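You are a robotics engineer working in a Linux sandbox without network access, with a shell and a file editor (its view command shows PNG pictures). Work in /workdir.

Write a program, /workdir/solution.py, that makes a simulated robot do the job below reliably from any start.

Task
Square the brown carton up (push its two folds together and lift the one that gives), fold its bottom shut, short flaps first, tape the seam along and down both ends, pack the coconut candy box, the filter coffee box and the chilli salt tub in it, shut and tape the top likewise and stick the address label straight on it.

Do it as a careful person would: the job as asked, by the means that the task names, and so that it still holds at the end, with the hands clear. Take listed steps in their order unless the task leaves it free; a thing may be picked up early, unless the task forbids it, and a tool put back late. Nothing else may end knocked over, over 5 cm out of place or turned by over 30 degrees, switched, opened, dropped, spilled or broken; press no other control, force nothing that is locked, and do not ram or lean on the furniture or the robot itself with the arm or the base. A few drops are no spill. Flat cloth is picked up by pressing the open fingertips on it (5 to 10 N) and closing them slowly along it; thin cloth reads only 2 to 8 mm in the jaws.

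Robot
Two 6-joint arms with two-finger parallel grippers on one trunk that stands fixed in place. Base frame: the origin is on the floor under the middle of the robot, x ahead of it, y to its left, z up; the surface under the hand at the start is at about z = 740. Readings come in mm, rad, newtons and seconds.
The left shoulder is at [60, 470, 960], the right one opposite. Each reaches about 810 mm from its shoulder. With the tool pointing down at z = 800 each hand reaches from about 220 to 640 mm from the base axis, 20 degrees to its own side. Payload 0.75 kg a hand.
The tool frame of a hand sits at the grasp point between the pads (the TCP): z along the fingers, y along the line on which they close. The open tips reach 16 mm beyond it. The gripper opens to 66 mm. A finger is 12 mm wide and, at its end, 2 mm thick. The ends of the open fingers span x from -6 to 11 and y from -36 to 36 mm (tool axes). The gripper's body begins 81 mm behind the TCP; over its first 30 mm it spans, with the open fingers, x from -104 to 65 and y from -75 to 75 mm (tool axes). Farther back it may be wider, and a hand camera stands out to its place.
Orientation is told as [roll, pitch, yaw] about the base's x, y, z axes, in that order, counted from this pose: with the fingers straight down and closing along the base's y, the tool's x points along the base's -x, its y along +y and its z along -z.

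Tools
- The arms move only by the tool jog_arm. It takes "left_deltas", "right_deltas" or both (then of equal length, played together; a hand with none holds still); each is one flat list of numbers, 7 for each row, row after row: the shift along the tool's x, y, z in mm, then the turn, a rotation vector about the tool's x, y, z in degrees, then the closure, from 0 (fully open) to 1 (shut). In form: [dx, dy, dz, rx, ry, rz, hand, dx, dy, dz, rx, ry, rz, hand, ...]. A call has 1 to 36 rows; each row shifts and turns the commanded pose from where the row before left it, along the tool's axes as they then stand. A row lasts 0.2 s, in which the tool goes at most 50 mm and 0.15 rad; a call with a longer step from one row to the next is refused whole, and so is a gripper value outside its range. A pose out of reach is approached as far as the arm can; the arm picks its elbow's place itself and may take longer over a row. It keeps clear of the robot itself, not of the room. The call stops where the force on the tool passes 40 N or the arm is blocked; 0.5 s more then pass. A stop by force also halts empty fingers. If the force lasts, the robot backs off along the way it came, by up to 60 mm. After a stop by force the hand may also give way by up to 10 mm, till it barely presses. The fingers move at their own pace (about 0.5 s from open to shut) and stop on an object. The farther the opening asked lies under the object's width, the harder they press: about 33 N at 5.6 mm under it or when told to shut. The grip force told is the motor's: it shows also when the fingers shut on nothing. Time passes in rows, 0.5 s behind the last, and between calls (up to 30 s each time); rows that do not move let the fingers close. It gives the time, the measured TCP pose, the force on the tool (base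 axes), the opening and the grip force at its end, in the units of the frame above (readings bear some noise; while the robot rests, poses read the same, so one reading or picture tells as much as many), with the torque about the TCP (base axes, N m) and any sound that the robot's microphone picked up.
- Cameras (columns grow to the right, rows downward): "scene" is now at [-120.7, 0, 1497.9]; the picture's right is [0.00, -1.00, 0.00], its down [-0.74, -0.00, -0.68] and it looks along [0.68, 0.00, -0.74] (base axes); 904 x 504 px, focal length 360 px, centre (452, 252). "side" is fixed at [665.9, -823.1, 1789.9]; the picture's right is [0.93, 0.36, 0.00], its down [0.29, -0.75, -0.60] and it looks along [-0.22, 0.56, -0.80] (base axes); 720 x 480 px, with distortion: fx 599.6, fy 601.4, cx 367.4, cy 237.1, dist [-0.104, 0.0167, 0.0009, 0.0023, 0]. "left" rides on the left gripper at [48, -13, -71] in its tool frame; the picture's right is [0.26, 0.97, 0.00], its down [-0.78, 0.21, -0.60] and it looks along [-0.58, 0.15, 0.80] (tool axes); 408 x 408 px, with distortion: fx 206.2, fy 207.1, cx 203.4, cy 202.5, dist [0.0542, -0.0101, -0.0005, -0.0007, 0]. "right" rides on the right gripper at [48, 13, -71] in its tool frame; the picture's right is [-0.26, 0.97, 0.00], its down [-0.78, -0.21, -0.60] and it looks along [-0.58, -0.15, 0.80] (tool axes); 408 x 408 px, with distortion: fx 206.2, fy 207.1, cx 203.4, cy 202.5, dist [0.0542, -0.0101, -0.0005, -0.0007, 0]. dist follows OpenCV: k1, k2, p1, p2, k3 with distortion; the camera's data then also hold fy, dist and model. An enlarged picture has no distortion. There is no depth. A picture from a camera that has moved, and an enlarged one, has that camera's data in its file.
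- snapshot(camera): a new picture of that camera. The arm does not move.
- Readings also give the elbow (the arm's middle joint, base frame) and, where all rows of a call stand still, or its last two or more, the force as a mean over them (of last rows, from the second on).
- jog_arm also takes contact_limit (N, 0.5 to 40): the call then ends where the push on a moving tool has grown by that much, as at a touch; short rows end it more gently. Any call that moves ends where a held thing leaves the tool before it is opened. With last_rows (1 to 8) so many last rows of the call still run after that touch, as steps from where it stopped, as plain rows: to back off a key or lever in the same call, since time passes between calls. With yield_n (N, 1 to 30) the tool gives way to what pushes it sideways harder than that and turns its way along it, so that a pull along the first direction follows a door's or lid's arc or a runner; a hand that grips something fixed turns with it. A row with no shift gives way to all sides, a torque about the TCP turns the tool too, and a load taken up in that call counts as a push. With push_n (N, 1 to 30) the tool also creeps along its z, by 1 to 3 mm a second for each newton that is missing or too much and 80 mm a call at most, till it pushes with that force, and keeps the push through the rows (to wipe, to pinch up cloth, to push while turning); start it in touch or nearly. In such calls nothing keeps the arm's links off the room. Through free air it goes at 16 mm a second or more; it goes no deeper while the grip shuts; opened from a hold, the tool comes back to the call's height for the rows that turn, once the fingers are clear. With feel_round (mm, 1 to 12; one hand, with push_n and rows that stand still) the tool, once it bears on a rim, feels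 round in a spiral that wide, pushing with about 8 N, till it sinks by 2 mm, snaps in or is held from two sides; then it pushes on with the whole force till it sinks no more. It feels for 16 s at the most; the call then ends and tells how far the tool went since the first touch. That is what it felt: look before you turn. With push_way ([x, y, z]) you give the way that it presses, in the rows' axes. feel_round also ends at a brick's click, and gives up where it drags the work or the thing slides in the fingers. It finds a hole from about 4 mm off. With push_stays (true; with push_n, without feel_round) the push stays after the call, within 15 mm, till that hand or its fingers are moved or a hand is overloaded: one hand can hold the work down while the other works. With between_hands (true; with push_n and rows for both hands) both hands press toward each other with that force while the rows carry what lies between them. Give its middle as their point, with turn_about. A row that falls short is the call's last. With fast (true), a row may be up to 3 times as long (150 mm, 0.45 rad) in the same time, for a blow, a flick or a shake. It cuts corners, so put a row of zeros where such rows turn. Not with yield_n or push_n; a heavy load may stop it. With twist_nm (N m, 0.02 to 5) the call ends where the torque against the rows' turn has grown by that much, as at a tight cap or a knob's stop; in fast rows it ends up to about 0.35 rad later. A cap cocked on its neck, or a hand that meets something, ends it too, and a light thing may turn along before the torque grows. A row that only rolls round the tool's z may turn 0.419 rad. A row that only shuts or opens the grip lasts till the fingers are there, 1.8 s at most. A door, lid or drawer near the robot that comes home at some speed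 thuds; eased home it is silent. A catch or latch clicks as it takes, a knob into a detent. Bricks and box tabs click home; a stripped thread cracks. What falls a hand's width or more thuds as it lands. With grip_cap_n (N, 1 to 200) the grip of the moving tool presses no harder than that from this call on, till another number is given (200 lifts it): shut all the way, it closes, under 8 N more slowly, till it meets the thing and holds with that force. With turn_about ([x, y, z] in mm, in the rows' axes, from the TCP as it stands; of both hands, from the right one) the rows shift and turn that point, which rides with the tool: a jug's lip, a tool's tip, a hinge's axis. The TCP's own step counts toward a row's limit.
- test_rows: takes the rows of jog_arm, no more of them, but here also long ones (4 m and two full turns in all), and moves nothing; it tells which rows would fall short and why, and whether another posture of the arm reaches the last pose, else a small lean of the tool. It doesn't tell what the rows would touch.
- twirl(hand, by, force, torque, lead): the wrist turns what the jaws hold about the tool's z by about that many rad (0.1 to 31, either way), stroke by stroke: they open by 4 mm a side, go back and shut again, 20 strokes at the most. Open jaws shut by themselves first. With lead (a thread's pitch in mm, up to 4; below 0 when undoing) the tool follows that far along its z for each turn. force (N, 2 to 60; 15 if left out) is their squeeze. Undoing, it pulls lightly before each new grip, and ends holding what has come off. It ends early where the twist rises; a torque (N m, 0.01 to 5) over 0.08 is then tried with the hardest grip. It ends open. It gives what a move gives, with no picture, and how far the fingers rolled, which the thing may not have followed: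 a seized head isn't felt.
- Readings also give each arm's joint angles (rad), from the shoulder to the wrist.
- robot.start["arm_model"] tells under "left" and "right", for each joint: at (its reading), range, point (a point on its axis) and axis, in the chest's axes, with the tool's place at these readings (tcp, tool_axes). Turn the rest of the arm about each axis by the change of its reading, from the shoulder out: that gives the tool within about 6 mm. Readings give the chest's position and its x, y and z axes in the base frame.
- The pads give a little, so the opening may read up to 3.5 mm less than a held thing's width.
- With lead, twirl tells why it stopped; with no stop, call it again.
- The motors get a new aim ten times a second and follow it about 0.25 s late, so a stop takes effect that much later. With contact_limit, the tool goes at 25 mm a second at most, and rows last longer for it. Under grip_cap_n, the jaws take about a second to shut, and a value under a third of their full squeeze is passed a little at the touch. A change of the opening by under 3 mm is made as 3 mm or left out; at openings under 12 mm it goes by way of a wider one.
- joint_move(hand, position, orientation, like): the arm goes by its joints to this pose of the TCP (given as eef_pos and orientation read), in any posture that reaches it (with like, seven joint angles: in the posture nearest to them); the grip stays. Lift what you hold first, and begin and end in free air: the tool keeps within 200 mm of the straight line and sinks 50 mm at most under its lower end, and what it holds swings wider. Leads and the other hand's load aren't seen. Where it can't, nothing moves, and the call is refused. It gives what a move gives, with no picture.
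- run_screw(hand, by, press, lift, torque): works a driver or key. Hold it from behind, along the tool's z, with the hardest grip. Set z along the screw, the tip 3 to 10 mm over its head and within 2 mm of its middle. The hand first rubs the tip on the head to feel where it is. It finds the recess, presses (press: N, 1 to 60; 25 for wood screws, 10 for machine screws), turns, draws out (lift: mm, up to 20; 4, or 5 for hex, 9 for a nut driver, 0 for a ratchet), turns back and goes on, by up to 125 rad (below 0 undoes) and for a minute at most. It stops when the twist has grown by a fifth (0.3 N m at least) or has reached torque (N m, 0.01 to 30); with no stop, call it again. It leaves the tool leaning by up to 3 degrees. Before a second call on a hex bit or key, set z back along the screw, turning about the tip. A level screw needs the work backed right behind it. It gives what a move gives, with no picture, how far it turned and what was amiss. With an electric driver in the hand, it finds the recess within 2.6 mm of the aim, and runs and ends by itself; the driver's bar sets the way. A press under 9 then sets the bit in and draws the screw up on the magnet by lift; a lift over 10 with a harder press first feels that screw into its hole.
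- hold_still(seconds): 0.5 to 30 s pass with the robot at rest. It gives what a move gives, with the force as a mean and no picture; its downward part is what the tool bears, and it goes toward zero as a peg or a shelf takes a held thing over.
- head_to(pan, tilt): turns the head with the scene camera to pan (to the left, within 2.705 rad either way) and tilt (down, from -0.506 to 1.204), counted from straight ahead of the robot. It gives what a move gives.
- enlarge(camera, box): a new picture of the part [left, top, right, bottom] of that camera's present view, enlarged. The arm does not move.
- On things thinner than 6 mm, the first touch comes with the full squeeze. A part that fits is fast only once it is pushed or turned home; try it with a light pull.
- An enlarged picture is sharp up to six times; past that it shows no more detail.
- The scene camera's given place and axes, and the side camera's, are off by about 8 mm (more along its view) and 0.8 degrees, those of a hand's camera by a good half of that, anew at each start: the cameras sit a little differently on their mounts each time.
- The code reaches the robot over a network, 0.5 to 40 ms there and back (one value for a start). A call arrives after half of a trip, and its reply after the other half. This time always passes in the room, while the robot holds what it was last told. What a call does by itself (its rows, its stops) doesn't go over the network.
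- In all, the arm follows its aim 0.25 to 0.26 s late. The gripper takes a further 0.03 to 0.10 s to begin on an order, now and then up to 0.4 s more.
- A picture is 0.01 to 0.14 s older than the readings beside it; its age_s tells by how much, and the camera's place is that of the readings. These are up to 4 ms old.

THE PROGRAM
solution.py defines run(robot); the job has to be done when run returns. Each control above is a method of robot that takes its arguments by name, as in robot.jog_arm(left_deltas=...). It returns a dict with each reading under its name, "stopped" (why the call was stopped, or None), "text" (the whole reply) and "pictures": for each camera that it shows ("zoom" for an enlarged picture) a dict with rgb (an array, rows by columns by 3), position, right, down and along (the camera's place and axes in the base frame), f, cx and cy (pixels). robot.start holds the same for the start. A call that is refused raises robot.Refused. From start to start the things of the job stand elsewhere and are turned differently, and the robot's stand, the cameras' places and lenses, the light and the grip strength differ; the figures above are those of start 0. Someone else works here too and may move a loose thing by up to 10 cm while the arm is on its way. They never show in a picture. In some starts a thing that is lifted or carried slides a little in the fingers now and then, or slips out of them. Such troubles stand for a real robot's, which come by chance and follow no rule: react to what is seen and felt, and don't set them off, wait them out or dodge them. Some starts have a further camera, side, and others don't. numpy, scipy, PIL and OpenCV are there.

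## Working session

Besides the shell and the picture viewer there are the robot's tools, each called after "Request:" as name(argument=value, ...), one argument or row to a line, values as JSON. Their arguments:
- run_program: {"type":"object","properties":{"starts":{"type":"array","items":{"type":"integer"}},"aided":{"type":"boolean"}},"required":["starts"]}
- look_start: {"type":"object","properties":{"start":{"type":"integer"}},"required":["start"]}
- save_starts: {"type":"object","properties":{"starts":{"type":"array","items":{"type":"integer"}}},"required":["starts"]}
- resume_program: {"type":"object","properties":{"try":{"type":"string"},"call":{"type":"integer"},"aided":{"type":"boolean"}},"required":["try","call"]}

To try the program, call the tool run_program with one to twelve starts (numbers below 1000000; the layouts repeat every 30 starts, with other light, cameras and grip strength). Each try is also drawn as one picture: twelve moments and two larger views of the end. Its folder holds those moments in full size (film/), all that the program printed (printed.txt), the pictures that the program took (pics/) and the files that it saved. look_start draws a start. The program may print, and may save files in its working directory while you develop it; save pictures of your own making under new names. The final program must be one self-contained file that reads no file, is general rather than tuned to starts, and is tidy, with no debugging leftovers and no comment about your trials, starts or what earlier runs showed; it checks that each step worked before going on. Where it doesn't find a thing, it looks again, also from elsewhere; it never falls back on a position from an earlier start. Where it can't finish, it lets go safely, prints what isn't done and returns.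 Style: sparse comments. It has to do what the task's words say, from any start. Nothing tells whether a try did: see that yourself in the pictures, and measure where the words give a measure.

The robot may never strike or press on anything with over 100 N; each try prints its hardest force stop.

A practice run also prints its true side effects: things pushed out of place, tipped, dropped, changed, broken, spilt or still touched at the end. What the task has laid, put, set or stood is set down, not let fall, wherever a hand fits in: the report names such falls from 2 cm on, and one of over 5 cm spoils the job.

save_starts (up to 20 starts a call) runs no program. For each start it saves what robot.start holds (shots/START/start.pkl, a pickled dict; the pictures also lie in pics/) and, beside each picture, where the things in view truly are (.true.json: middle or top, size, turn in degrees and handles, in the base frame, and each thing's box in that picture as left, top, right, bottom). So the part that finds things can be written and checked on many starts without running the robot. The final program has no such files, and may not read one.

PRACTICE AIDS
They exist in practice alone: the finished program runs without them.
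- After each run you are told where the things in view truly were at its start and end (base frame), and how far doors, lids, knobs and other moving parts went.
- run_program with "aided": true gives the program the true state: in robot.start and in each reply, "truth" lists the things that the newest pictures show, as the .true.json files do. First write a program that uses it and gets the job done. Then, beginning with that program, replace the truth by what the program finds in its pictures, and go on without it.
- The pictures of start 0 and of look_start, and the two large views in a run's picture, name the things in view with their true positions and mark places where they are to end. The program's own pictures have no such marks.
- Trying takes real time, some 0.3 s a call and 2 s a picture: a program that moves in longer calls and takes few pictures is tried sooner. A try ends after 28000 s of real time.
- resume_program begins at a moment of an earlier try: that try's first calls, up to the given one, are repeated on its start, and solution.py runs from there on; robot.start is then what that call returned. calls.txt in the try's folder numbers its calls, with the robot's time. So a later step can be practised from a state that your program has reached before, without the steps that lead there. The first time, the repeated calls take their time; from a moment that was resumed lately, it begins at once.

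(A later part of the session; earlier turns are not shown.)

```bash
cd /workdir; ls; ls src dev runs | head -150; cat mk2.sh; wc -l src/*.py
```

```text
dev
fitk.py
fitlag.py
fitlag2.py
lay.py
mk.sh
mk2.sh
mont.py
pics
runs
shots
solution.py
src
st.py
start0
t1.py
t10.py
t2.py
t3.py
t4.py
t5.py
t6.py
t7.py
t8.py
t9.py
tab.py
v
dev:
bot.py
e1.py
e10.py
e11.py
e2.py
e3.py
e4.py
e5.py
e6.py
e7.py
e8.py
e9.py
kin.py
load.py
r.py
s1.py
s2.py
s3.py
s4.py
sub.py
tail.py
viz.py

runs:
003_start0
004_start0
005_start1
006_start14
007_start1
008_start14
009_start14
010_start14
011_start14
012_start14
013_start14
014_start14
015_start14
016_start14
017_start14
018_start18
019_start16
020_start16
021_start10
021_start16
022_start14
023_start14
024_start16
025_start16
026_start16
027_start16
028_start16
029_start16
030_start16
031_start16
032_start16
033_start13
033_start16
033_start4
034_start16
035_start16
036_start16
037_start16
038_start16
039_start16
040_start16
041_start16
042_start16
043_start16
044_start16
045_start16
046_start16
047_start16
048_start16
049_start16
049_start21
049_start3
049_start8
050_start0
050_start11
050_start16
051_start11
051_start16

src:
a_geom.py
b_robot.py
c_vision.py
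d_start.py
e_erect.py
#!/bin/bash
# ./mk2.sh "stage, stage, ..." [extra files]
st="$1"; shift
cat src/[a-y]_*.py dev/tail.py "$@" > solution.py
echo "def run(robot): stages(robot, $st)" >> solution.py
python3 -c "import solution"
  152 src/a_geom.py
  208 src/b_robot.py
  295 src/c_vision.py
  131 src/d_start.py
  206 src/e_erect.py
  992 total
```

```bash
cd /workdir; cat src/a_geom.py src/b_robot.py
```

```text
"""Erects a carton, tapes its bottom, packs three goods, tapes its top and labels it.

Lengths are in mm, forces in N, angles in degrees except for joints.
"""
import math
from collections import namedtuple

import cv2
import numpy as np
from scipy.optimize import least_squares
from scipy.spatial.transform import Rotation


class Failed(Exception):
    """A step did not work."""


# ---------------------------------------------------------------- geometry

X, Y, Z = np.eye(3)
ZERO = np.zeros(3)
DEG = math.pi / 180
DOWN = np.diag([-1., 1., -1.])


def vec(*a):
    return np.array(a, float)


def norm(v):
    return float(np.linalg.norm(v))


def unit(v):
    return v / norm(v)


def sin(a):
    return math.sin(a * DEG)


def cos(a):
    return math.cos(a * DEG)


def heading(v):
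    return math.atan2(v[1], v[0]) / DEG


def wrap(a, period=360):
    return (a + period / 2) % period - period / 2


def rot(v):
    return cv2.Rodrigues(np.asarray(v, float).reshape(3, 1))[0]


def rotvec(R):
    return Rotation.from_matrix(R).as_rotvec()


def Rx(a):
    return rot(X * a * DEG)


def Ry(a):
    return rot(Y * a * DEG)


def Rz(a):
    return rot(Z * a * DEG)


def frame(z, x):
    z = unit(z)
    x = unit(x - z * (x @ z))
    return np.column_stack([x, np.cross(z, x), z])


def aimed(azimuth, dip):
    """Tool axes with the fingers pointing that way and closing on a level line."""
    return Rz(azimuth) @ Ry(dip - 90) @ DOWN


def cuboid(xs, ys, zs):
    return np.array([(x, y, z) for x in xs for y in ys for z in zs], float)


def cylinder(x, y, radius, zs):
    return np.array([(x + radius * cos(a), y + radius * sin(a), z) for a in range(0, 360, 15) for z in zs])


# ---------------------------------------------------------------- arm model

SHOULDER = {'left': vec(60, 470, 960), 'right': vec(60, -470, 960)}
JOINT_SIGN = {'left': vec(-1, 1, 1, -1, 1, -1), 'right': np.ones(6)}
LOW = vec(-3.054, -1.815, .4, -3.054, -1.832, -3.054)
HIGH = vec(3.054, 1.221, 3.106, 3.054, 2.199, 3.054)
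STIFFNESS = vec(80, 250, 220, 50, 60, 22)
UPPER, FOREARM, HAND = vec(59.55, 0, 300), 300, 200
PARKED = vec(0, -.1, 1.8)
TIP = vec(3, 0, 16)
OPEN = 66


def chain(side, q):
    """TCP, tool axes, elbow and wrist."""
    R = rot(Z * q[0]) @ rot(Y * q[1])
    elbow = SHOULDER[side] + R @ UPPER
    R = R @ rot(Y * q[2])
    wrist = elbow + R[:, 2] * FOREARM
    R = R @ rot(Z * q[3]) @ rot(Y * q[4]) @ rot(Z * q[5])
    return wrist + R[:, 2] * HAND, R, elbow, wrist


def postures(side, p, R):
    """Joints for both ways of bending the wrist; none if out of reach."""
    w = p - R[:, 2] * HAND - SHOULDER[side]
    upper, crook = norm(UPPER), math.atan2(UPPER[0], UPPER[2])
    c = (w @ w - upper ** 2 - FOREARM ** 2) / (2 * FOREARM * upper)
    if abs(c) > 1:
        return []
    bend = math.acos(c)
    q0, q2 = math.atan2(w[1], w[0]), bend + crook
    q1 = math.atan2(math.hypot(w[0], w[1]), w[2]) - math.atan2(FOREARM * math.sin(bend), upper + FOREARM * c) - crook
    M = (rot(Z * q0) @ rot(Y * (q1 + q2))).T @ R
    q4 = math.acos(np.clip(M[2, 2], -1, 1))
    return [vec(q0, q1, q2, math.atan2(s * M[1, 2], s * M[0, 2]), s * q4, math.atan2(s * M[2, 1], -s * M[2, 0]))
            for s in (1, -1)]


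def nearest_posture(side, p, R, q):
    options = [q + wrap(o - q, 2 * math.pi) for o in postures(side, p, R)]
    return min(options, key=lambda o: np.abs(o - q).sum(), default=None)


def torques(side, q, point, force):
    """Joint torques (N m) of a force that acts at a point of the tool."""
    p, R, elbow, wrist = chain(side, q)
    A = rot(Z * q[0])
    B = A @ rot(Y * (q[1] + q[2]))
    axes = np.array([Z, A[:, 1], A[:, 1], B[:, 2], (B @ rot(Z * q[3]))[:, 1], R[:, 2]])
    pivots = np.array([SHOULDER[side]] * 2 + [elbow] + [wrist] * 3)
    return np.cross(axes, p + R @ point - pivots) @ force / 1000


def lag(side, q, sense):
    """How far gravity and friction keep the soft joints from their aim."""
    wrist, hand = (torques(side, q, -Z * back, -Z) for back in (HAND, HAND / 2))
    upper = .6 * (chain(side, q)[2] - SHOULDER[side]) @ rot(Z * q[0])[:, 0] / 1000 + .5 * wrist[1] + hand[1]
    sag = vec(0, 21.4 * upper, 28.6 * (.3 * wrist[2] + hand[2]), 83.7 * hand[3], 39.3 * hand[4], 0)
    return (sag - sense * vec(4.7, .8 + 14.3 * abs(upper), 8.3, 3.7, 2.3, 6.1)) / 1000


# ---------------------------------------------------------------- motion

class Way(namedtuple('Way', 'P R gap F', defaults=(None, None, None, ZERO))):
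    """A waypoint: place of the working point, tool axes, opening and force to exert."""

    def moved(self, shift):
        return self._replace(P=self.P + shift)

    def pushing(self, force):
        return self._replace(F=force)

    def opened(self, gap):
        return self._replace(gap=gap)

    def after(self, last):
        return Way(*(old if new is None else new for new, old in zip(self, last)))

    def towards(self, end, rows):
        turn = rotvec(self.R.T @ end.R)
        return [Way(self.P + (end.P - self.P) * u, self.R @ rot(turn * u), end.gap, self.F + (end.F - self.F) * u)
                for u in np.arange(1, rows + 1) / rows]


class Arm:
    """One arm, in calibrated coordinates: `zero` is what its joint readings lack, `mount` what its base's place lacks."""

    def __init__(self, rig, side, reply):
        self.rig, self.side = rig, side
        self.outward = Y if side == 'left' else -Y
        self.zero, self.mount, self.sense = np.zeros(6), ZERO, np.zeros(6)
        self.point, self.load = TIP, (ZERO, ZERO)
        self.goal = Way(gap=OPEN)
        self.read(reply)
        self.resync()

    def read(self, reply):
        self.motors = np.delete(vec(*reply[self.side + '_joint angles']), 2) * JOINT_SIGN[self.side]
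        self.told = (vec(*reply[self.side + '_eef_pos']),
                     Rotation.from_euler('xyz', reply[self.side + '_orientation']).as_matrix() @ DOWN)
        self.gap = reply[self.side + '_grip_width']

    def way_at(self, q):
        p, R = chain(self.side, q)[:2]
        return Way(p + self.mount + R @ self.point, R, self.goal.gap)

    def tcp(self, way):
        return way.P - way.R @ self.point - self.mount, way.R

    @property
    def now(self):
        return self.way_at(self.motors + self.zero)

    def resync(self):
        self.sent, self.plan, self.goal = self.told, self.motors + self.zero, self.now

    def work_with(self, point):
        self.goal = self.goal.moved(self.goal.R @ (point - self.point))
        self.point = point

    def rows_to(self, start, end, step, turn):
        shift = max(norm(end.P - start.P), norm(end.P - start.P - (end.R - start.R) @ self.point))
        return max(1, math.ceil(max(shift / step, norm(rotvec(start.R.T @ end.R)) / turn, norm(end.F - start.F) / 4)))

    def room(self, q, ways):
        """The least room (rad) that the joints keep on the way from q through the waypoints."""
        least, last = 1, self.way_at(q)
        for way in ways:
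            way = way.after(last)
            for w in last.towards(way, self.rows_to(last, way, 20, .07)):
                following = nearest_posture(self.side, *self.tcp(w), q)
                if following is None:
                    return -9
                least = min(least, (following - LOW).min(), (HIGH - following).min(), .7 - np.abs(following - q).max())
                q = following
            last = way
        return least

    def best_posture(self, ways):
        options = [(self.room(q, ways), q) for q in postures(self.side, *self.tcp(ways[0]))]
        return max(options, key=lambda o: min(o[0], .3) - .01 * abs(o[1][3]), default=(-9, None))

    def row(self, way):
        """The next jog row; its aim leads the waypoint by what the soft joints will yield."""
        q = nearest_posture(self.side, *self.tcp(way), self.plan)
        if q is None or (q < LOW - .03).any() or (q > HIGH).any():
            raise Failed(f'the {self.side} arm cannot reach {way.P.round()}')
        self.sense = np.clip(self.sense + (q - self.plan) / .01, -1, 1)
        self.plan, self.goal = q, way
        effort = torques(self.side, q, self.point, way.F) + torques(self.side, q, *self.load)
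        p, R = chain(self.side, q - self.zero - lag(self.side, q, self.sense) + effort / STIFFNESS)[:2]
        p0, R0 = self.sent
        shift, turn = R0.T @ (p - p0), rotvec(R0.T @ R)
        shift, turn = shift / max(1, norm(shift) / 49.5), turn / max(1, norm(turn) / .148)
        self.sent = p0 + R0 @ shift, R0 @ rot(turn)
        return [float(v) for v in (*shift, *turn / DEG, 1 - way.gap / OPEN)]

    def go(self, *ways, **options):
        self.rig.play({self: ways}, **options)

    def shift(self, by, **options):
        self.go(Way(self.goal.P + by), **options)

    def grip(self, gap, **options):
        self.go(self.goal.opened(gap), hold=3, **options)

    def jump(self, q):
        p, R = chain(self.side, q - self.zero)[:2]
        reply = self.rig.call('joint_move', hand=self.side, position=p.tolist(),
                              orientation=Rotation.from_matrix(R @ DOWN).as_euler('xyz').tolist(),
                              like=np.insert((q - self.zero) * JOINT_SIGN[self.side], 2, 0).tolist())
        if reply['stopped']:
            self.resync()
            raise Failed(f'the {self.side} arm was stopped: {reply["stopped"]}')
        self.sense = np.clip(self.sense + (q - self.plan) / .01, -1, 1)
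        self.sent, self.plan, self.goal = (p, R), q, self.way_at(q)

    def park(self):
        if np.abs(self.plan[:3] - PARKED).max() > .05:
            self.jump(np.r_[PARKED, self.plan[3:]])

    def enter(self, ways):
        """Come from the parking place to the first waypoint, in a posture that can follow the others."""
        room, q = self.best_posture(ways)
        if room < 0:
            raise Failed(f'the {self.side} arm has no way through {[w.P.round().tolist() for w in ways]}')
        self.park()
        self.jump(np.r_[PARKED, q[3:]])
        self.jump(q)
        self.go(ways[0])


class Rig:
    """Both arms and the cameras."""

    def __init__(self, robot):
        self.robot = robot
        self.left, self.right = self.arms = [Arm(self, side, robot.start) for side in ('left', 'right')]
        self.camera_error = np.zeros(6)
        self.wide = self.table_colour = None

    def call(self, tool, **arguments):
        try:
            reply = getattr(self.robot, tool)(**arguments)
        except self.robot.Refused as refusal:
            raise Failed(f'{tool} was refused: {refusal}') from None
        if 'left_eef_pos' in reply:
            for arm in self.arms:
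                arm.read(reply)
        return reply

    def wait(self, seconds):
        self.call('hold_still', seconds=seconds)

    def play(self, paths, step=34, turn=.12, hold=0, **options):
        """Move the arms through equally many waypoints each, at most `step` and `turn` a row."""
        arms, last, rows = list(paths), [arm.goal for arm in paths], []
        for ways in zip(*paths.values()):
            ways = [way.after(old) for way, old in zip(ways, last)]
            count = max(arm.rows_to(old, way, step, turn) for arm, old, way in zip(arms, last, ways))
            rows += zip(*(old.towards(way, count) for old, way in zip(last, ways)))
            last = ways
        rows += [rows[-1]] * hold
        while rows:
            before = [(arm.plan, arm.goal, arm.sense, arm.sent) for arm in arms]
            try:
                deltas = {arm.side + '_deltas': [v for ways in rows[:36] for v in arm.row(ways[i])]
                          for i, arm in enumerate(arms)}
                stop = self.call('jog_arm', **deltas, **options)['stopped']
            except Failed:
                for arm, state in zip(arms, before):
                    arm.plan, arm.goal, arm.sense, arm.sent = state
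                raise
            if not stop:
                rows = rows[36:]
                continue
            for arm in arms:
                arm.resync()
            if 'left the tool' not in stop:
                raise Failed(stop)
            rest = rows[min(int(stop.split('row ')[1].split()[0].strip(':,')), len(rows) - 1):]
            return self.play(dict(zip(arms, zip(*rest))), step * 1.01, turn * 1.01, **options)

    def both(self, *pairs, **options):
        self.play(dict(zip(self.arms, zip(*pairs))), **options)

    def enter(self, pairs):
        for arm, ways in zip(self.arms, zip(*pairs)):
            arm.enter(ways)

    def park(self):
        for arm in self.arms:
            arm.park()

    def face(self, pan, tilt):
        self.call('head_to', pan=pan, tilt=tilt)
        self.wide = Sight(self.call('snapshot', camera='scene')['pictures']['scene'], self.camera_error)

    def look(self, P, height):
        """An enlarged scene picture about a place, `height` mm high there."""
        wide = self.wide
        rows, columns = wide.rgb.shape[:2]
        half = vec(columns / rows, 1) * height * wide.scale(P) / 2
        u = wide.project(P)
        box = np.r_[np.maximum(u - half, 0), np.minimum(u + half, (columns, rows))]
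        picture = self.call('enlarge', camera='scene', box=[int(v) for v in box])['pictures']['zoom']
        return Sight(picture, self.camera_error, self.table_colour)
```

```bash
cd /workdir; cat src/c_vision.py src/d_start.py
```

```text
# ---------------------------------------------------------------- shapes

TABLE = 740
HALF_LENGTH, HALF_WIDTH, BOARD, FLAP = 110, 80, 3, 80
LONG_HINGE, SHORT_HINGE = 51, 47
STRAIGHT, SHUT = (0, 0, 0, 0), (90, 90, 90, 90)

GUN_HEIGHT = 769
GUN_HANDLE = cuboid((-153, -23), (-28, -6), (-16, 16))
GUN_ROLL = cylinder(35, 9, 54, (-24, 24))
GUN_DISC = cylinder(35, 9, 35, (-24, 24))
GUN_ROLLER = cylinder(140, -50, 12.5, (-26, 26))

LABEL_HEIGHT = 815
LABEL = cuboid((-57, 57), (-38, 38), (0,))

Good = namedtuple('Good', 'name colour length width height')
CANDY = Good('coconut candy box', 'green', 110, 50, 34)
COFFEE = Good('filter coffee box', 'red', 90, 52, 40)
TUB = Good('chilli salt tub', 'orange', 54, 54, 46)
GOODS = CANDY, COFFEE, TUB


class Pose(namedtuple('Pose', 'P R')):
    def at(self, x, y, z):
        return self.P + self.R @ vec(x, y, z)

    def place(self, points):
        return self.P + points @ self.R.T

    @property
    def yaw(self):
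        return heading(self.R[:, 1]) - 90


def good_shape(good):
    zs = -good.height / 2, good.height / 2
    if good is TUB:
        return cylinder(0, 0, good.width / 2, zs)
    return cuboid((-good.length / 2, good.length / 2), (-good.width / 2, good.width / 2), zs)


def carton_shape(corner, upper, lower):
    """The panels of the carton: y along its length, z along the tube; flaps in the order far, left, near, right."""
    across = vec(sin(corner), -cos(corner), 0) * HALF_WIDTH
    corners = [across - Y * HALF_LENGTH, across + Y * HALF_LENGTH, Y * HALF_LENGTH - across, -Y * HALF_LENGTH - across]
    panels = []
    for i, hinge in enumerate((LONG_HINGE, SHORT_HINGE) * 2):
        a, b = corners[i], corners[(i + 1) % 4]
        along = unit(b - a)
        out = vec(along[1], -along[0], 0)
        edge = np.array([a - along * 2, b + along * 2])
        panels.append(np.vstack([edge + Z * z + out * t for z in (hinge, -hinge) for t in (0, BOARD)]))
        edge = np.array([a + along * 2, b - along * 2])
        for up, fold in ((Z, upper[i]), (-Z, lower[i])):
            way, face = up * cos(fold) - out * sin(fold), out * cos(fold) + up * sin(fold)
            panels.append(np.vstack([edge + up * hinge + way * r + face * t for r in (0, FLAP) for t in (0, BOARD)]))
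    return np.array(panels)


def lying_shape(x, y, yaw, corner, tilt=0):
    """The carton on its side, by the middle of the wall that it lies on; tilt lifts it about its left fold."""
    R = Rz(yaw) @ Rx(-tilt)
    fold = vec(x, y, TABLE + BOARD) + Rz(yaw) @ Y * HALF_LENGTH
    centre = fold + R @ vec(0, -HALF_LENGTH - HALF_WIDTH * cos(corner), HALF_WIDTH * sin(corner))
    return Pose(centre, R @ Ry(-90)).place(carton_shape(corner, STRAIGHT, STRAIGHT))


def finger_shape(side, gap, length=1., margin=0.):
    tip = cuboid((-margin, 6 + margin), (-margin, 1 + margin), (16 + margin,))
    root = cuboid((-9 - margin, 14 + margin), (-margin, 9.5 + margin), (-8,))
    return (np.vstack([tip, tip + (root - tip) * length]) + Y * gap / 2) * vec(1, side, 1)


# ---------------------------------------------------------------- vision

class Sight:
    """A picture with its camera; colours are judged against the blue of the table."""

    def __init__(self, picture, error, table_colour=None):
        self.rgb, self.picture = picture['rgb'], picture
        self.focal, self.centre = picture['f'], vec(picture['cx'], picture['cy'])
        self.table_colour, self.classes = table_colour, None
        self.correct(error)

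    def correct(self, error):
        axes = np.array([self.picture[k] for k in ('right', 'down', 'along')], float)
        self.origin, self.axes = vec(*self.picture['position']) + error[:3] @ axes, rot(error[3:]) @ axes

    def project(self, P):
        d = (P - self.origin) @ self.axes.T
        return self.centre + self.focal * d[..., :2] / d[..., 2:]

    def scale(self, P):
        return self.focal / ((P - self.origin) @ self.axes[2])

    def ground(self, u, z):
        ray = np.concatenate([(u - self.centre) / self.focal, np.ones_like(u[..., :1])], -1) @ self.axes
        return self.origin + ray * (z - self.origin[2]) / ray[..., 2:]

    def colour(self, *names):
        if self.classes is None:
            logs = np.log(cv2.GaussianBlur(self.rgb.astype(np.float32), (0, 0), .8) + 4)
            if self.table_colour is None:
                bluish = logs[..., 2] - logs[..., 0] > .2
                self.table_colour = np.median(logs[bluish], 0) if bluish.any() else np.log(vec(94, 117, 140))
            r, light, b = np.moveaxis(logs - self.table_colour, -1, 0)
            r, b = r - light, b - light
            dull = (r > .08) & (r < .55) & (b > -.62) & (b < -.08)
            self.classes = {
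                'table': (b - r > -.28) & (b > -.25) & (r > -.2),
                'green': (r < .02) & (b < -.42),
                'red': (r > 1) & (b > -.85),
                'orange': (r > .74) & (b < -.95),
                'amber': (r > .5) & (r < .76) & (b < -1),
                'card': (r > .38) & (r < .74) & (b > -1) & (b < np.where(light > -.5, -.48, -.64)),
                'floor': (r > .68) & (r < 1) & (b > -.68),
                'white': dull & (r < .38) & (b > -.48) & (light > .25),
                'black': dull & (light < -.42)}
        return np.any([self.classes[name] for name in names], 0)

    def blobs(self, mask, z, least):
        """Patches of at least that many mm2 at height z, largest first: (area, points on that plane)."""
        mask = cv2.morphologyEx(mask.astype(np.uint8), cv2.MORPH_OPEN, np.ones((3, 3)))
        found = []
        for contour in cv2.findContours(mask, cv2.RETR_EXTERNAL, cv2.CHAIN_APPROX_NONE)[0]:
            points = self.ground(contour[:, 0].astype(float), z)
            area = cv2.contourArea(points[:, :2].astype(np.float32))
            if area > least:
                found.append((area, points))
        return sorted(found, key=lambda blob: -blob[0])

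    def draw(self, parts, size=None, corner=0, zoom=1):
        """The silhouette of convex parts, in the picture or in a window of it."""
        mask = np.zeros(size or self.rgb.shape[:2], np.uint8)
        for part in parts:
            u = (self.project(part) - corner) * zoom
            cv2.fillConvexPoly(mask, cv2.convexHull((u * 16).astype(np.int32)), 1, cv2.LINE_8, 4)
        return mask.astype(np.float32)

    def share(self, parts, *names):
        """Which part of the silhouette has one of these colours."""
        mask = self.draw(parts)
        return float((mask * self.colour(*names)).sum() / max(mask.sum(), 1))

    def fit(self, layers, starts, steps, rounds=5, doubt=None):
        """Find the parameters for which the silhouettes cover most of their own colours and least of others.

        layers: (parameters -> convex parts, own colours, other colours). doubt: how far the parameters may
        lie from the start. Gives the parameters and how well they fit, 1 at best.
        """
        u = self.project(np.vstack([part for shape, _, _ in layers for s in starts for part in shape(*s)]))
        margin = 20 + .15 * np.ptp(u, axis=0).max()
        corner, extent = u.min(0) - margin, np.ptp(u, axis=0) + 2 * margin
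        zoom = 360 / math.sqrt(extent.prod())
        size = tuple(int(n) for n in extent * zoom)
        weights = [cv2.warpAffine(self.colour(*own).astype(np.float32) - self.colour(*other),
                                  np.c_[np.eye(2), -corner] * zoom, size).ravel() for _, own, other in layers]

        def masks(x):
            return [self.draw(shape(*x), size[::-1], corner, zoom).ravel() for shape, _, _ in layers]

        def gain(x, start):
            total = sum(m @ w for m, w in zip(masks(x), weights))
            return total if doubt is None else total - 20 * (((x - start) / doubt) ** 2).sum()

        def climb(x, start, steps, rounds):
            best, moves = gain(x, start), list(np.diag(steps))
            for _ in range(rounds):
                for _ in range(12):
                    origin = x
                    for move in moves + [None]:
                        move = x - origin if move is None else move
                        for sign in (1, -1):
                            while move.any() and (value := gain(x + sign * move, start)) > best:
                                x, best = x + sign * move, value
                    if x is origin:
                        break
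                moves = [move / 2 for move in moves]
            return best, x, start

        steps = vec(*steps)
        _, x, start = max((climb(vec(*s), vec(*s), steps, 1) for s in starts), key=lambda o: o[0])
        x = climb(x, start, steps / 2, rounds - 1)[1]
        right, known, area = np.sum([(m @ w, m @ np.abs(w), m.sum()) for m, w in zip(masks(x), weights)], 0)
        return x, float(right / max(known, .3 * area, 1))

    def fingertips(self, way, reach):
        """Where the two fingertips of a hand at about `way` show: (side, pixel) for those seen clearly."""
        hand = Pose(way.P - way.R @ TIP, way.R)
        bright = cv2.GaussianBlur(self.rgb, (0, 0), 1).max(2).astype(np.float32)
        dark = 1 / (1 + np.exp((bright - .62 * min(np.percentile(bright, 70), 170)) / 6))
        scale = self.scale(way.P)
        n, span = int(36 * scale), int(reach * scale)
        scores, expected = [], []
        for side in (1, -1):
            u = self.project(hand.at(TIP[0], side * way.gap / 2, TIP[2]))
            finger, halo, longer = (self.draw([hand.place(finger_shape(side, way.gap, *size))], (2 * n + 1,) * 2, u - n)
                                    for size in ((1, 0), (.9, 3.5), (1.8, 0)))
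            halo *= 1 - longer
            patch = cv2.getRectSubPix(dark, (2 * (n + span) + 1,) * 2, tuple(u))
            scores.append(cv2.matchTemplate(patch, finger / finger.sum() - halo / halo.sum(), cv2.TM_CCORR))
            expected.append(u)
        slack = np.ones((int(8 * scale) | 1,) * 2, np.uint8)
        near = np.zeros_like(scores[0])
        near[cv2.minMaxLoc(sum(cv2.dilate(s, slack) for s in scores))[3][::-1]] = 1
        peaks = [cv2.minMaxLoc(s * cv2.dilate(near, slack)) for s in scores]
        return [(side, u + peak[3] - span) for side, u, peak in zip((1, -1), expected, peaks) if peak[1] > .78]


BEHIND_CARD = 'table', 'white', 'floor', 'green', 'red', 'orange'


def middle(points):
    return vec(*cv2.minAreaRect(points[:, :2].astype(np.float32))[0])


def find_lying(sight, guess, free):
    """The carton on its side: x, y, yaw, corner angle, tilt; `free` says which of them are sought."""
    def shape(*x):
        full = vec(*guess[0])
        full[free] = x
        return lying_shape(*full)

    x, quality = sight.fit([(shape, ['card'], BEHIND_CARD)], [vec(*g)[free] for g in guess], vec(8, 8, 4, 6, 3)[free])
    if quality < .9:
        raise Failed('the carton is not seen lying on the table')
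    found = vec(*guess[0])
    found[free] = x
    return found


def find_flat(sight):
    for _, points in sight.blobs(sight.colour('card'), TABLE + 9, 40000):
        x, y = middle(points)
        guess = [(*(vec(x, y, 0) + Rz(yaw) @ Y * HALF_WIDTH)[:2], yaw, 2, 0) for yaw in (-50, -25, 0, 25, 50)]
        return find_lying(sight, guess, [0, 1, 2])[:3]
    raise Failed('the flat carton is not seen')


def find_good(sight, good, wanted):
    """wanted: tells whether a place (x, y) can be the good's."""
    z = TABLE + good.height / 2
    points = good_shape(good)
    mask = cv2.morphologyEx(sight.colour(good.colour).astype(np.uint8), cv2.MORPH_CLOSE, np.ones((5, 5)))
    for _, outline in sight.blobs(mask, z, .3 * good.length * good.width):
        if not wanted(middle(outline)):
            continue
        yaws = (0,) if good is TUB else (0, 30, 60, 90, 120, 150)
        layer = (lambda x, y, yaw: [Pose(vec(x, y, z), Rz(yaw)).place(points)], [good.colour], ['table'])
        (x, y, yaw), quality = sight.fit([layer], [(*middle(outline), yaw) for yaw in yaws], (4, 4, 8 * (good is not TUB)))
        if quality > .82:
            return Pose(vec(x, y, z), Rz(wrap(yaw, 180)))
    raise Failed(f'the {good.name} is not seen')


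def find_gun(sight):
    def pose(x, y, yaw):
        return Pose(vec(x, y, GUN_HEIGHT) - Rz(yaw) @ vec(35, 9, 0), Rz(yaw))

    layers = [(lambda *x: [pose(*x).place(GUN_HANDLE)], ['red'], ['table', 'floor']),
              (lambda *x: [pose(*x).place(GUN_ROLL)], ['amber', 'red'], ['table'])]
    for _, outline in sight.blobs(sight.colour('amber', 'red'), GUN_HEIGHT + 24, 7000):
        if sight.share([outline], 'amber') < .1:
            continue
        seen = sight.blobs(sight.colour('amber') & (sight.draw([outline]) > 0), GUN_HEIGHT, 500)
        starts = [(*middle(points), yaw) for _, points in seen[:1] for yaw in range(-60, 91, 15)]
        if starts:
            x, quality = sight.fit(layers, starts, (6, 6, 4))
            if quality > .85:
                return pose(*x)
    raise Failed('the tape gun is not seen')


def find_label(sight, z, wanted):
    mask = cv2.morphologyEx(sight.colour('white').astype(np.uint8), cv2.MORPH_CLOSE, np.ones((7, 7)))
    for area, outline in sight.blobs(mask, z, 5000):
        centre, size, angle = cv2.minAreaRect(outline[:, :2].astype(np.float32))
        if abs(max(size) - 114) < 14 and abs(min(size) - 76) < 10 and wanted(vec(*centre)):
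            return Pose(vec(*centre, z), Rz(wrap(angle + 90 * (size[1] > size[0]), 180)))
    raise Failed('the label is not seen')


def find_table_edge(sight):
    """The x of the table's near edge in front of the robot."""
    xs, ys = np.mgrid[150:500:2., -380:0:10.]
    u = sight.project(np.dstack([xs, ys, np.full_like(xs, TABLE)])).astype(np.float32)
    blue = cv2.remap(sight.colour('table').astype(np.uint8), u[..., 0], u[..., 1], cv2.INTER_NEAREST)
    solid = cv2.erode(blue, np.ones((3, 1), np.uint8))
    edges = xs[solid.argmax(0), 0][solid.any(0)]
    if not len(edges):
        raise Failed('the table is not seen')
    return float(np.percentile(edges, 15))


# ---------------------------------------------------------------- finding the bearings

HEAD = -.06, .87
SHOWING = [(0, .4, 2.8, -.8, -1.5, -.8), (.1, -.2, 2.4, -1.7, -1.3, -.1), (-.1, .5, 1.9, -1.9, -1.5, -.2),
           (.7, .8, 1.3, -1.9, -1.2, .2), (1, .9, 1.1, -1.3, -1, -.1), (1, .7, 1.6, -.7, -.8, .2),
           (1, .9, .8, 1.2, 1, -1.8), (.4, .1, 1.8, .6, 1.6, -1.8)]
EXPECTED_ERROR = np.r_[6, 6, 9, .01, .01, .01, np.tile(np.r_[vec(1.4, .6, .6, 3.5, .9, 3.5) * DEG, 3, 3, 3], 2)]
RESTING = vec(0, 1.2, 0)


def assume(rig, x):
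    rig.camera_error, rig.left.zero, rig.left.mount, rig.right.zero, rig.right.mount = np.split(
        x * EXPECTED_ERROR, (6, 12, 15, 21))


def adjust(job):
    """Solve for the camera's mounting and the arms' errors, from the fingertips seen and the table touched."""
    rig = job.rig

    def misses(x):
        assume(rig, x)
        out = []
        for side, motors, gap, picture, finger, pixel in job.sightings:
            arm, sight = getattr(rig, side), Sight(picture, rig.camera_error)
            way = arm.way_at(motors + arm.zero)
            out += list((sight.project(way.P + way.R[:, 1] * finger * gap / 2) - pixel) / sight.scale(way.P))
        for side, motors in job.touches:
            arm = getattr(rig, side)
            way = arm.way_at(motors + arm.zero)
            out += [way.P[2] - 3 * abs(way.R[2, 0]) - TABLE] * 3
        return np.r_[out, x * .7]

    plans = [arm.plan - arm.zero for arm in rig.arms]
    for loss in ('soft_l1', 'cauchy'):
        job.errors = least_squares(misses, job.errors, loss=loss, f_scale=3, max_nfev=12).x
    spread = np.median(np.abs(misses(job.errors)[:-len(job.errors)]))
    for arm, plan in zip(rig.arms, plans):
        arm.plan = plan + arm.zero
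        arm.goal = arm.way_at(arm.plan)
    rig.wide.correct(rig.camera_error)
    print('cal', len(job.sightings), spread.round(2), rig.camera_error[:3].round(1), *[f'{(a.zero / DEG).round(1)} {a.mount.round(1)}' for a in rig.arms]) if job.touches else 0  # DEV
    return spread


def calibrate(job):
    """Show the fingertips to the scene camera in several postures."""
    rig = job.rig
    rig.park()
    rig.face(*HEAD)
    rig.wide.colour('table')
    rig.table_colour = rig.wide.table_colour
    shots = []
    for arm in rig.arms:
        poses = np.array(SHOWING) * JOINT_SIGN[arm.side]
        arm.jump(np.r_[PARKED, poses[0, 3:]])
        for q in poses:
            arm.jump(q)
            shots.append((arm, arm.motors, arm.gap, rig.look(arm.now.P, 230)))
        arm.park()
        arm.jump(np.r_[PARKED, RESTING])
    for reach in (45, 15, 6):
        job.sightings = []
        for arm, motors, gap, sight in shots:
            sight.correct(rig.camera_error)
            job.sightings += [(arm.side, motors, gap, dict(sight.picture, rgb=None), *tip)
                              for tip in sight.fingertips(arm.way_at(motors + arm.zero).opened(gap), reach)]
        if min(sum(s[0] == arm.side for s in job.sightings) for arm in rig.arms) < 7:
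            raise Failed('the fingertips are not seen')
        spread = adjust(job)
    if spread > 2:
        raise Failed('the pictures of the fingertips do not agree')


def touch_table(job):
    """Lower both hands until they rest on the table, and correct the arms' heights by that."""
    rig = job.rig
    feeling = {arm: arm.now.P[2] - arm.goal.P[2] for arm in rig.arms}
    for _ in range(14):
        rig.play({arm: [arm.goal.moved(-Z * 2.5)] for arm in feeling})
        for arm, free in list(feeling.items()):
            if arm.now.P[2] - arm.goal.P[2] > free + 2.5:
                job.touches.append((arm.side, arm.motors))
                print('touch', arm.side, (arm.now.P[2] - 3 * abs(arm.now.R[2, 0])).round(1), end='; ')  # DEV
                del feeling[arm]
        if not feeling:
            return adjust(job)
    raise Failed('the table is not felt')


def search(rig, find, near=None, height=260):
    """Look for a thing about the place where it should be, then everywhere, then with the arms and the head moved."""
    if near is not None:
        try:
            return find(rig.look(near, height))
        except Failed:
            pass
    try:
        return find(rig.look(vec(430, -80, TABLE), 760))
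    except Failed:
        pass
    for pan in (.3, -.4):
        rig.face(pan, HEAD[1])
        try:
            return find(rig.look(vec(430, 700 * pan, TABLE), 760))
        except Failed as failure:
            reason = failure
        finally:
            rig.face(*HEAD)
    raise reason


class Job:
    """What is known of the things."""

    def __init__(self, rig):
        self.rig, self.left, self.right = rig, rig.left, rig.right
        self.work = self.box = self.gun_home = self.label = self.lying = None
        self.goods, self.sightings, self.touches = {}, [], []
        self.errors = np.zeros(len(EXPECTED_ERROR))


def survey(job):
    rig = job.rig
    job.work = vec(max(365, search(rig, find_table_edge) + 102), -235, TABLE)
    job.gun_home = search(rig, find_gun)
    job.label = search(rig, lambda sight: find_label(sight, LABEL_HEIGHT, lambda p: p[1] > -50))
    for good in GOODS:
        job.goods[good] = search(rig, lambda sight: find_good(sight, good, lambda p: p[1] > -250))
    compare(job)  # DEV
```

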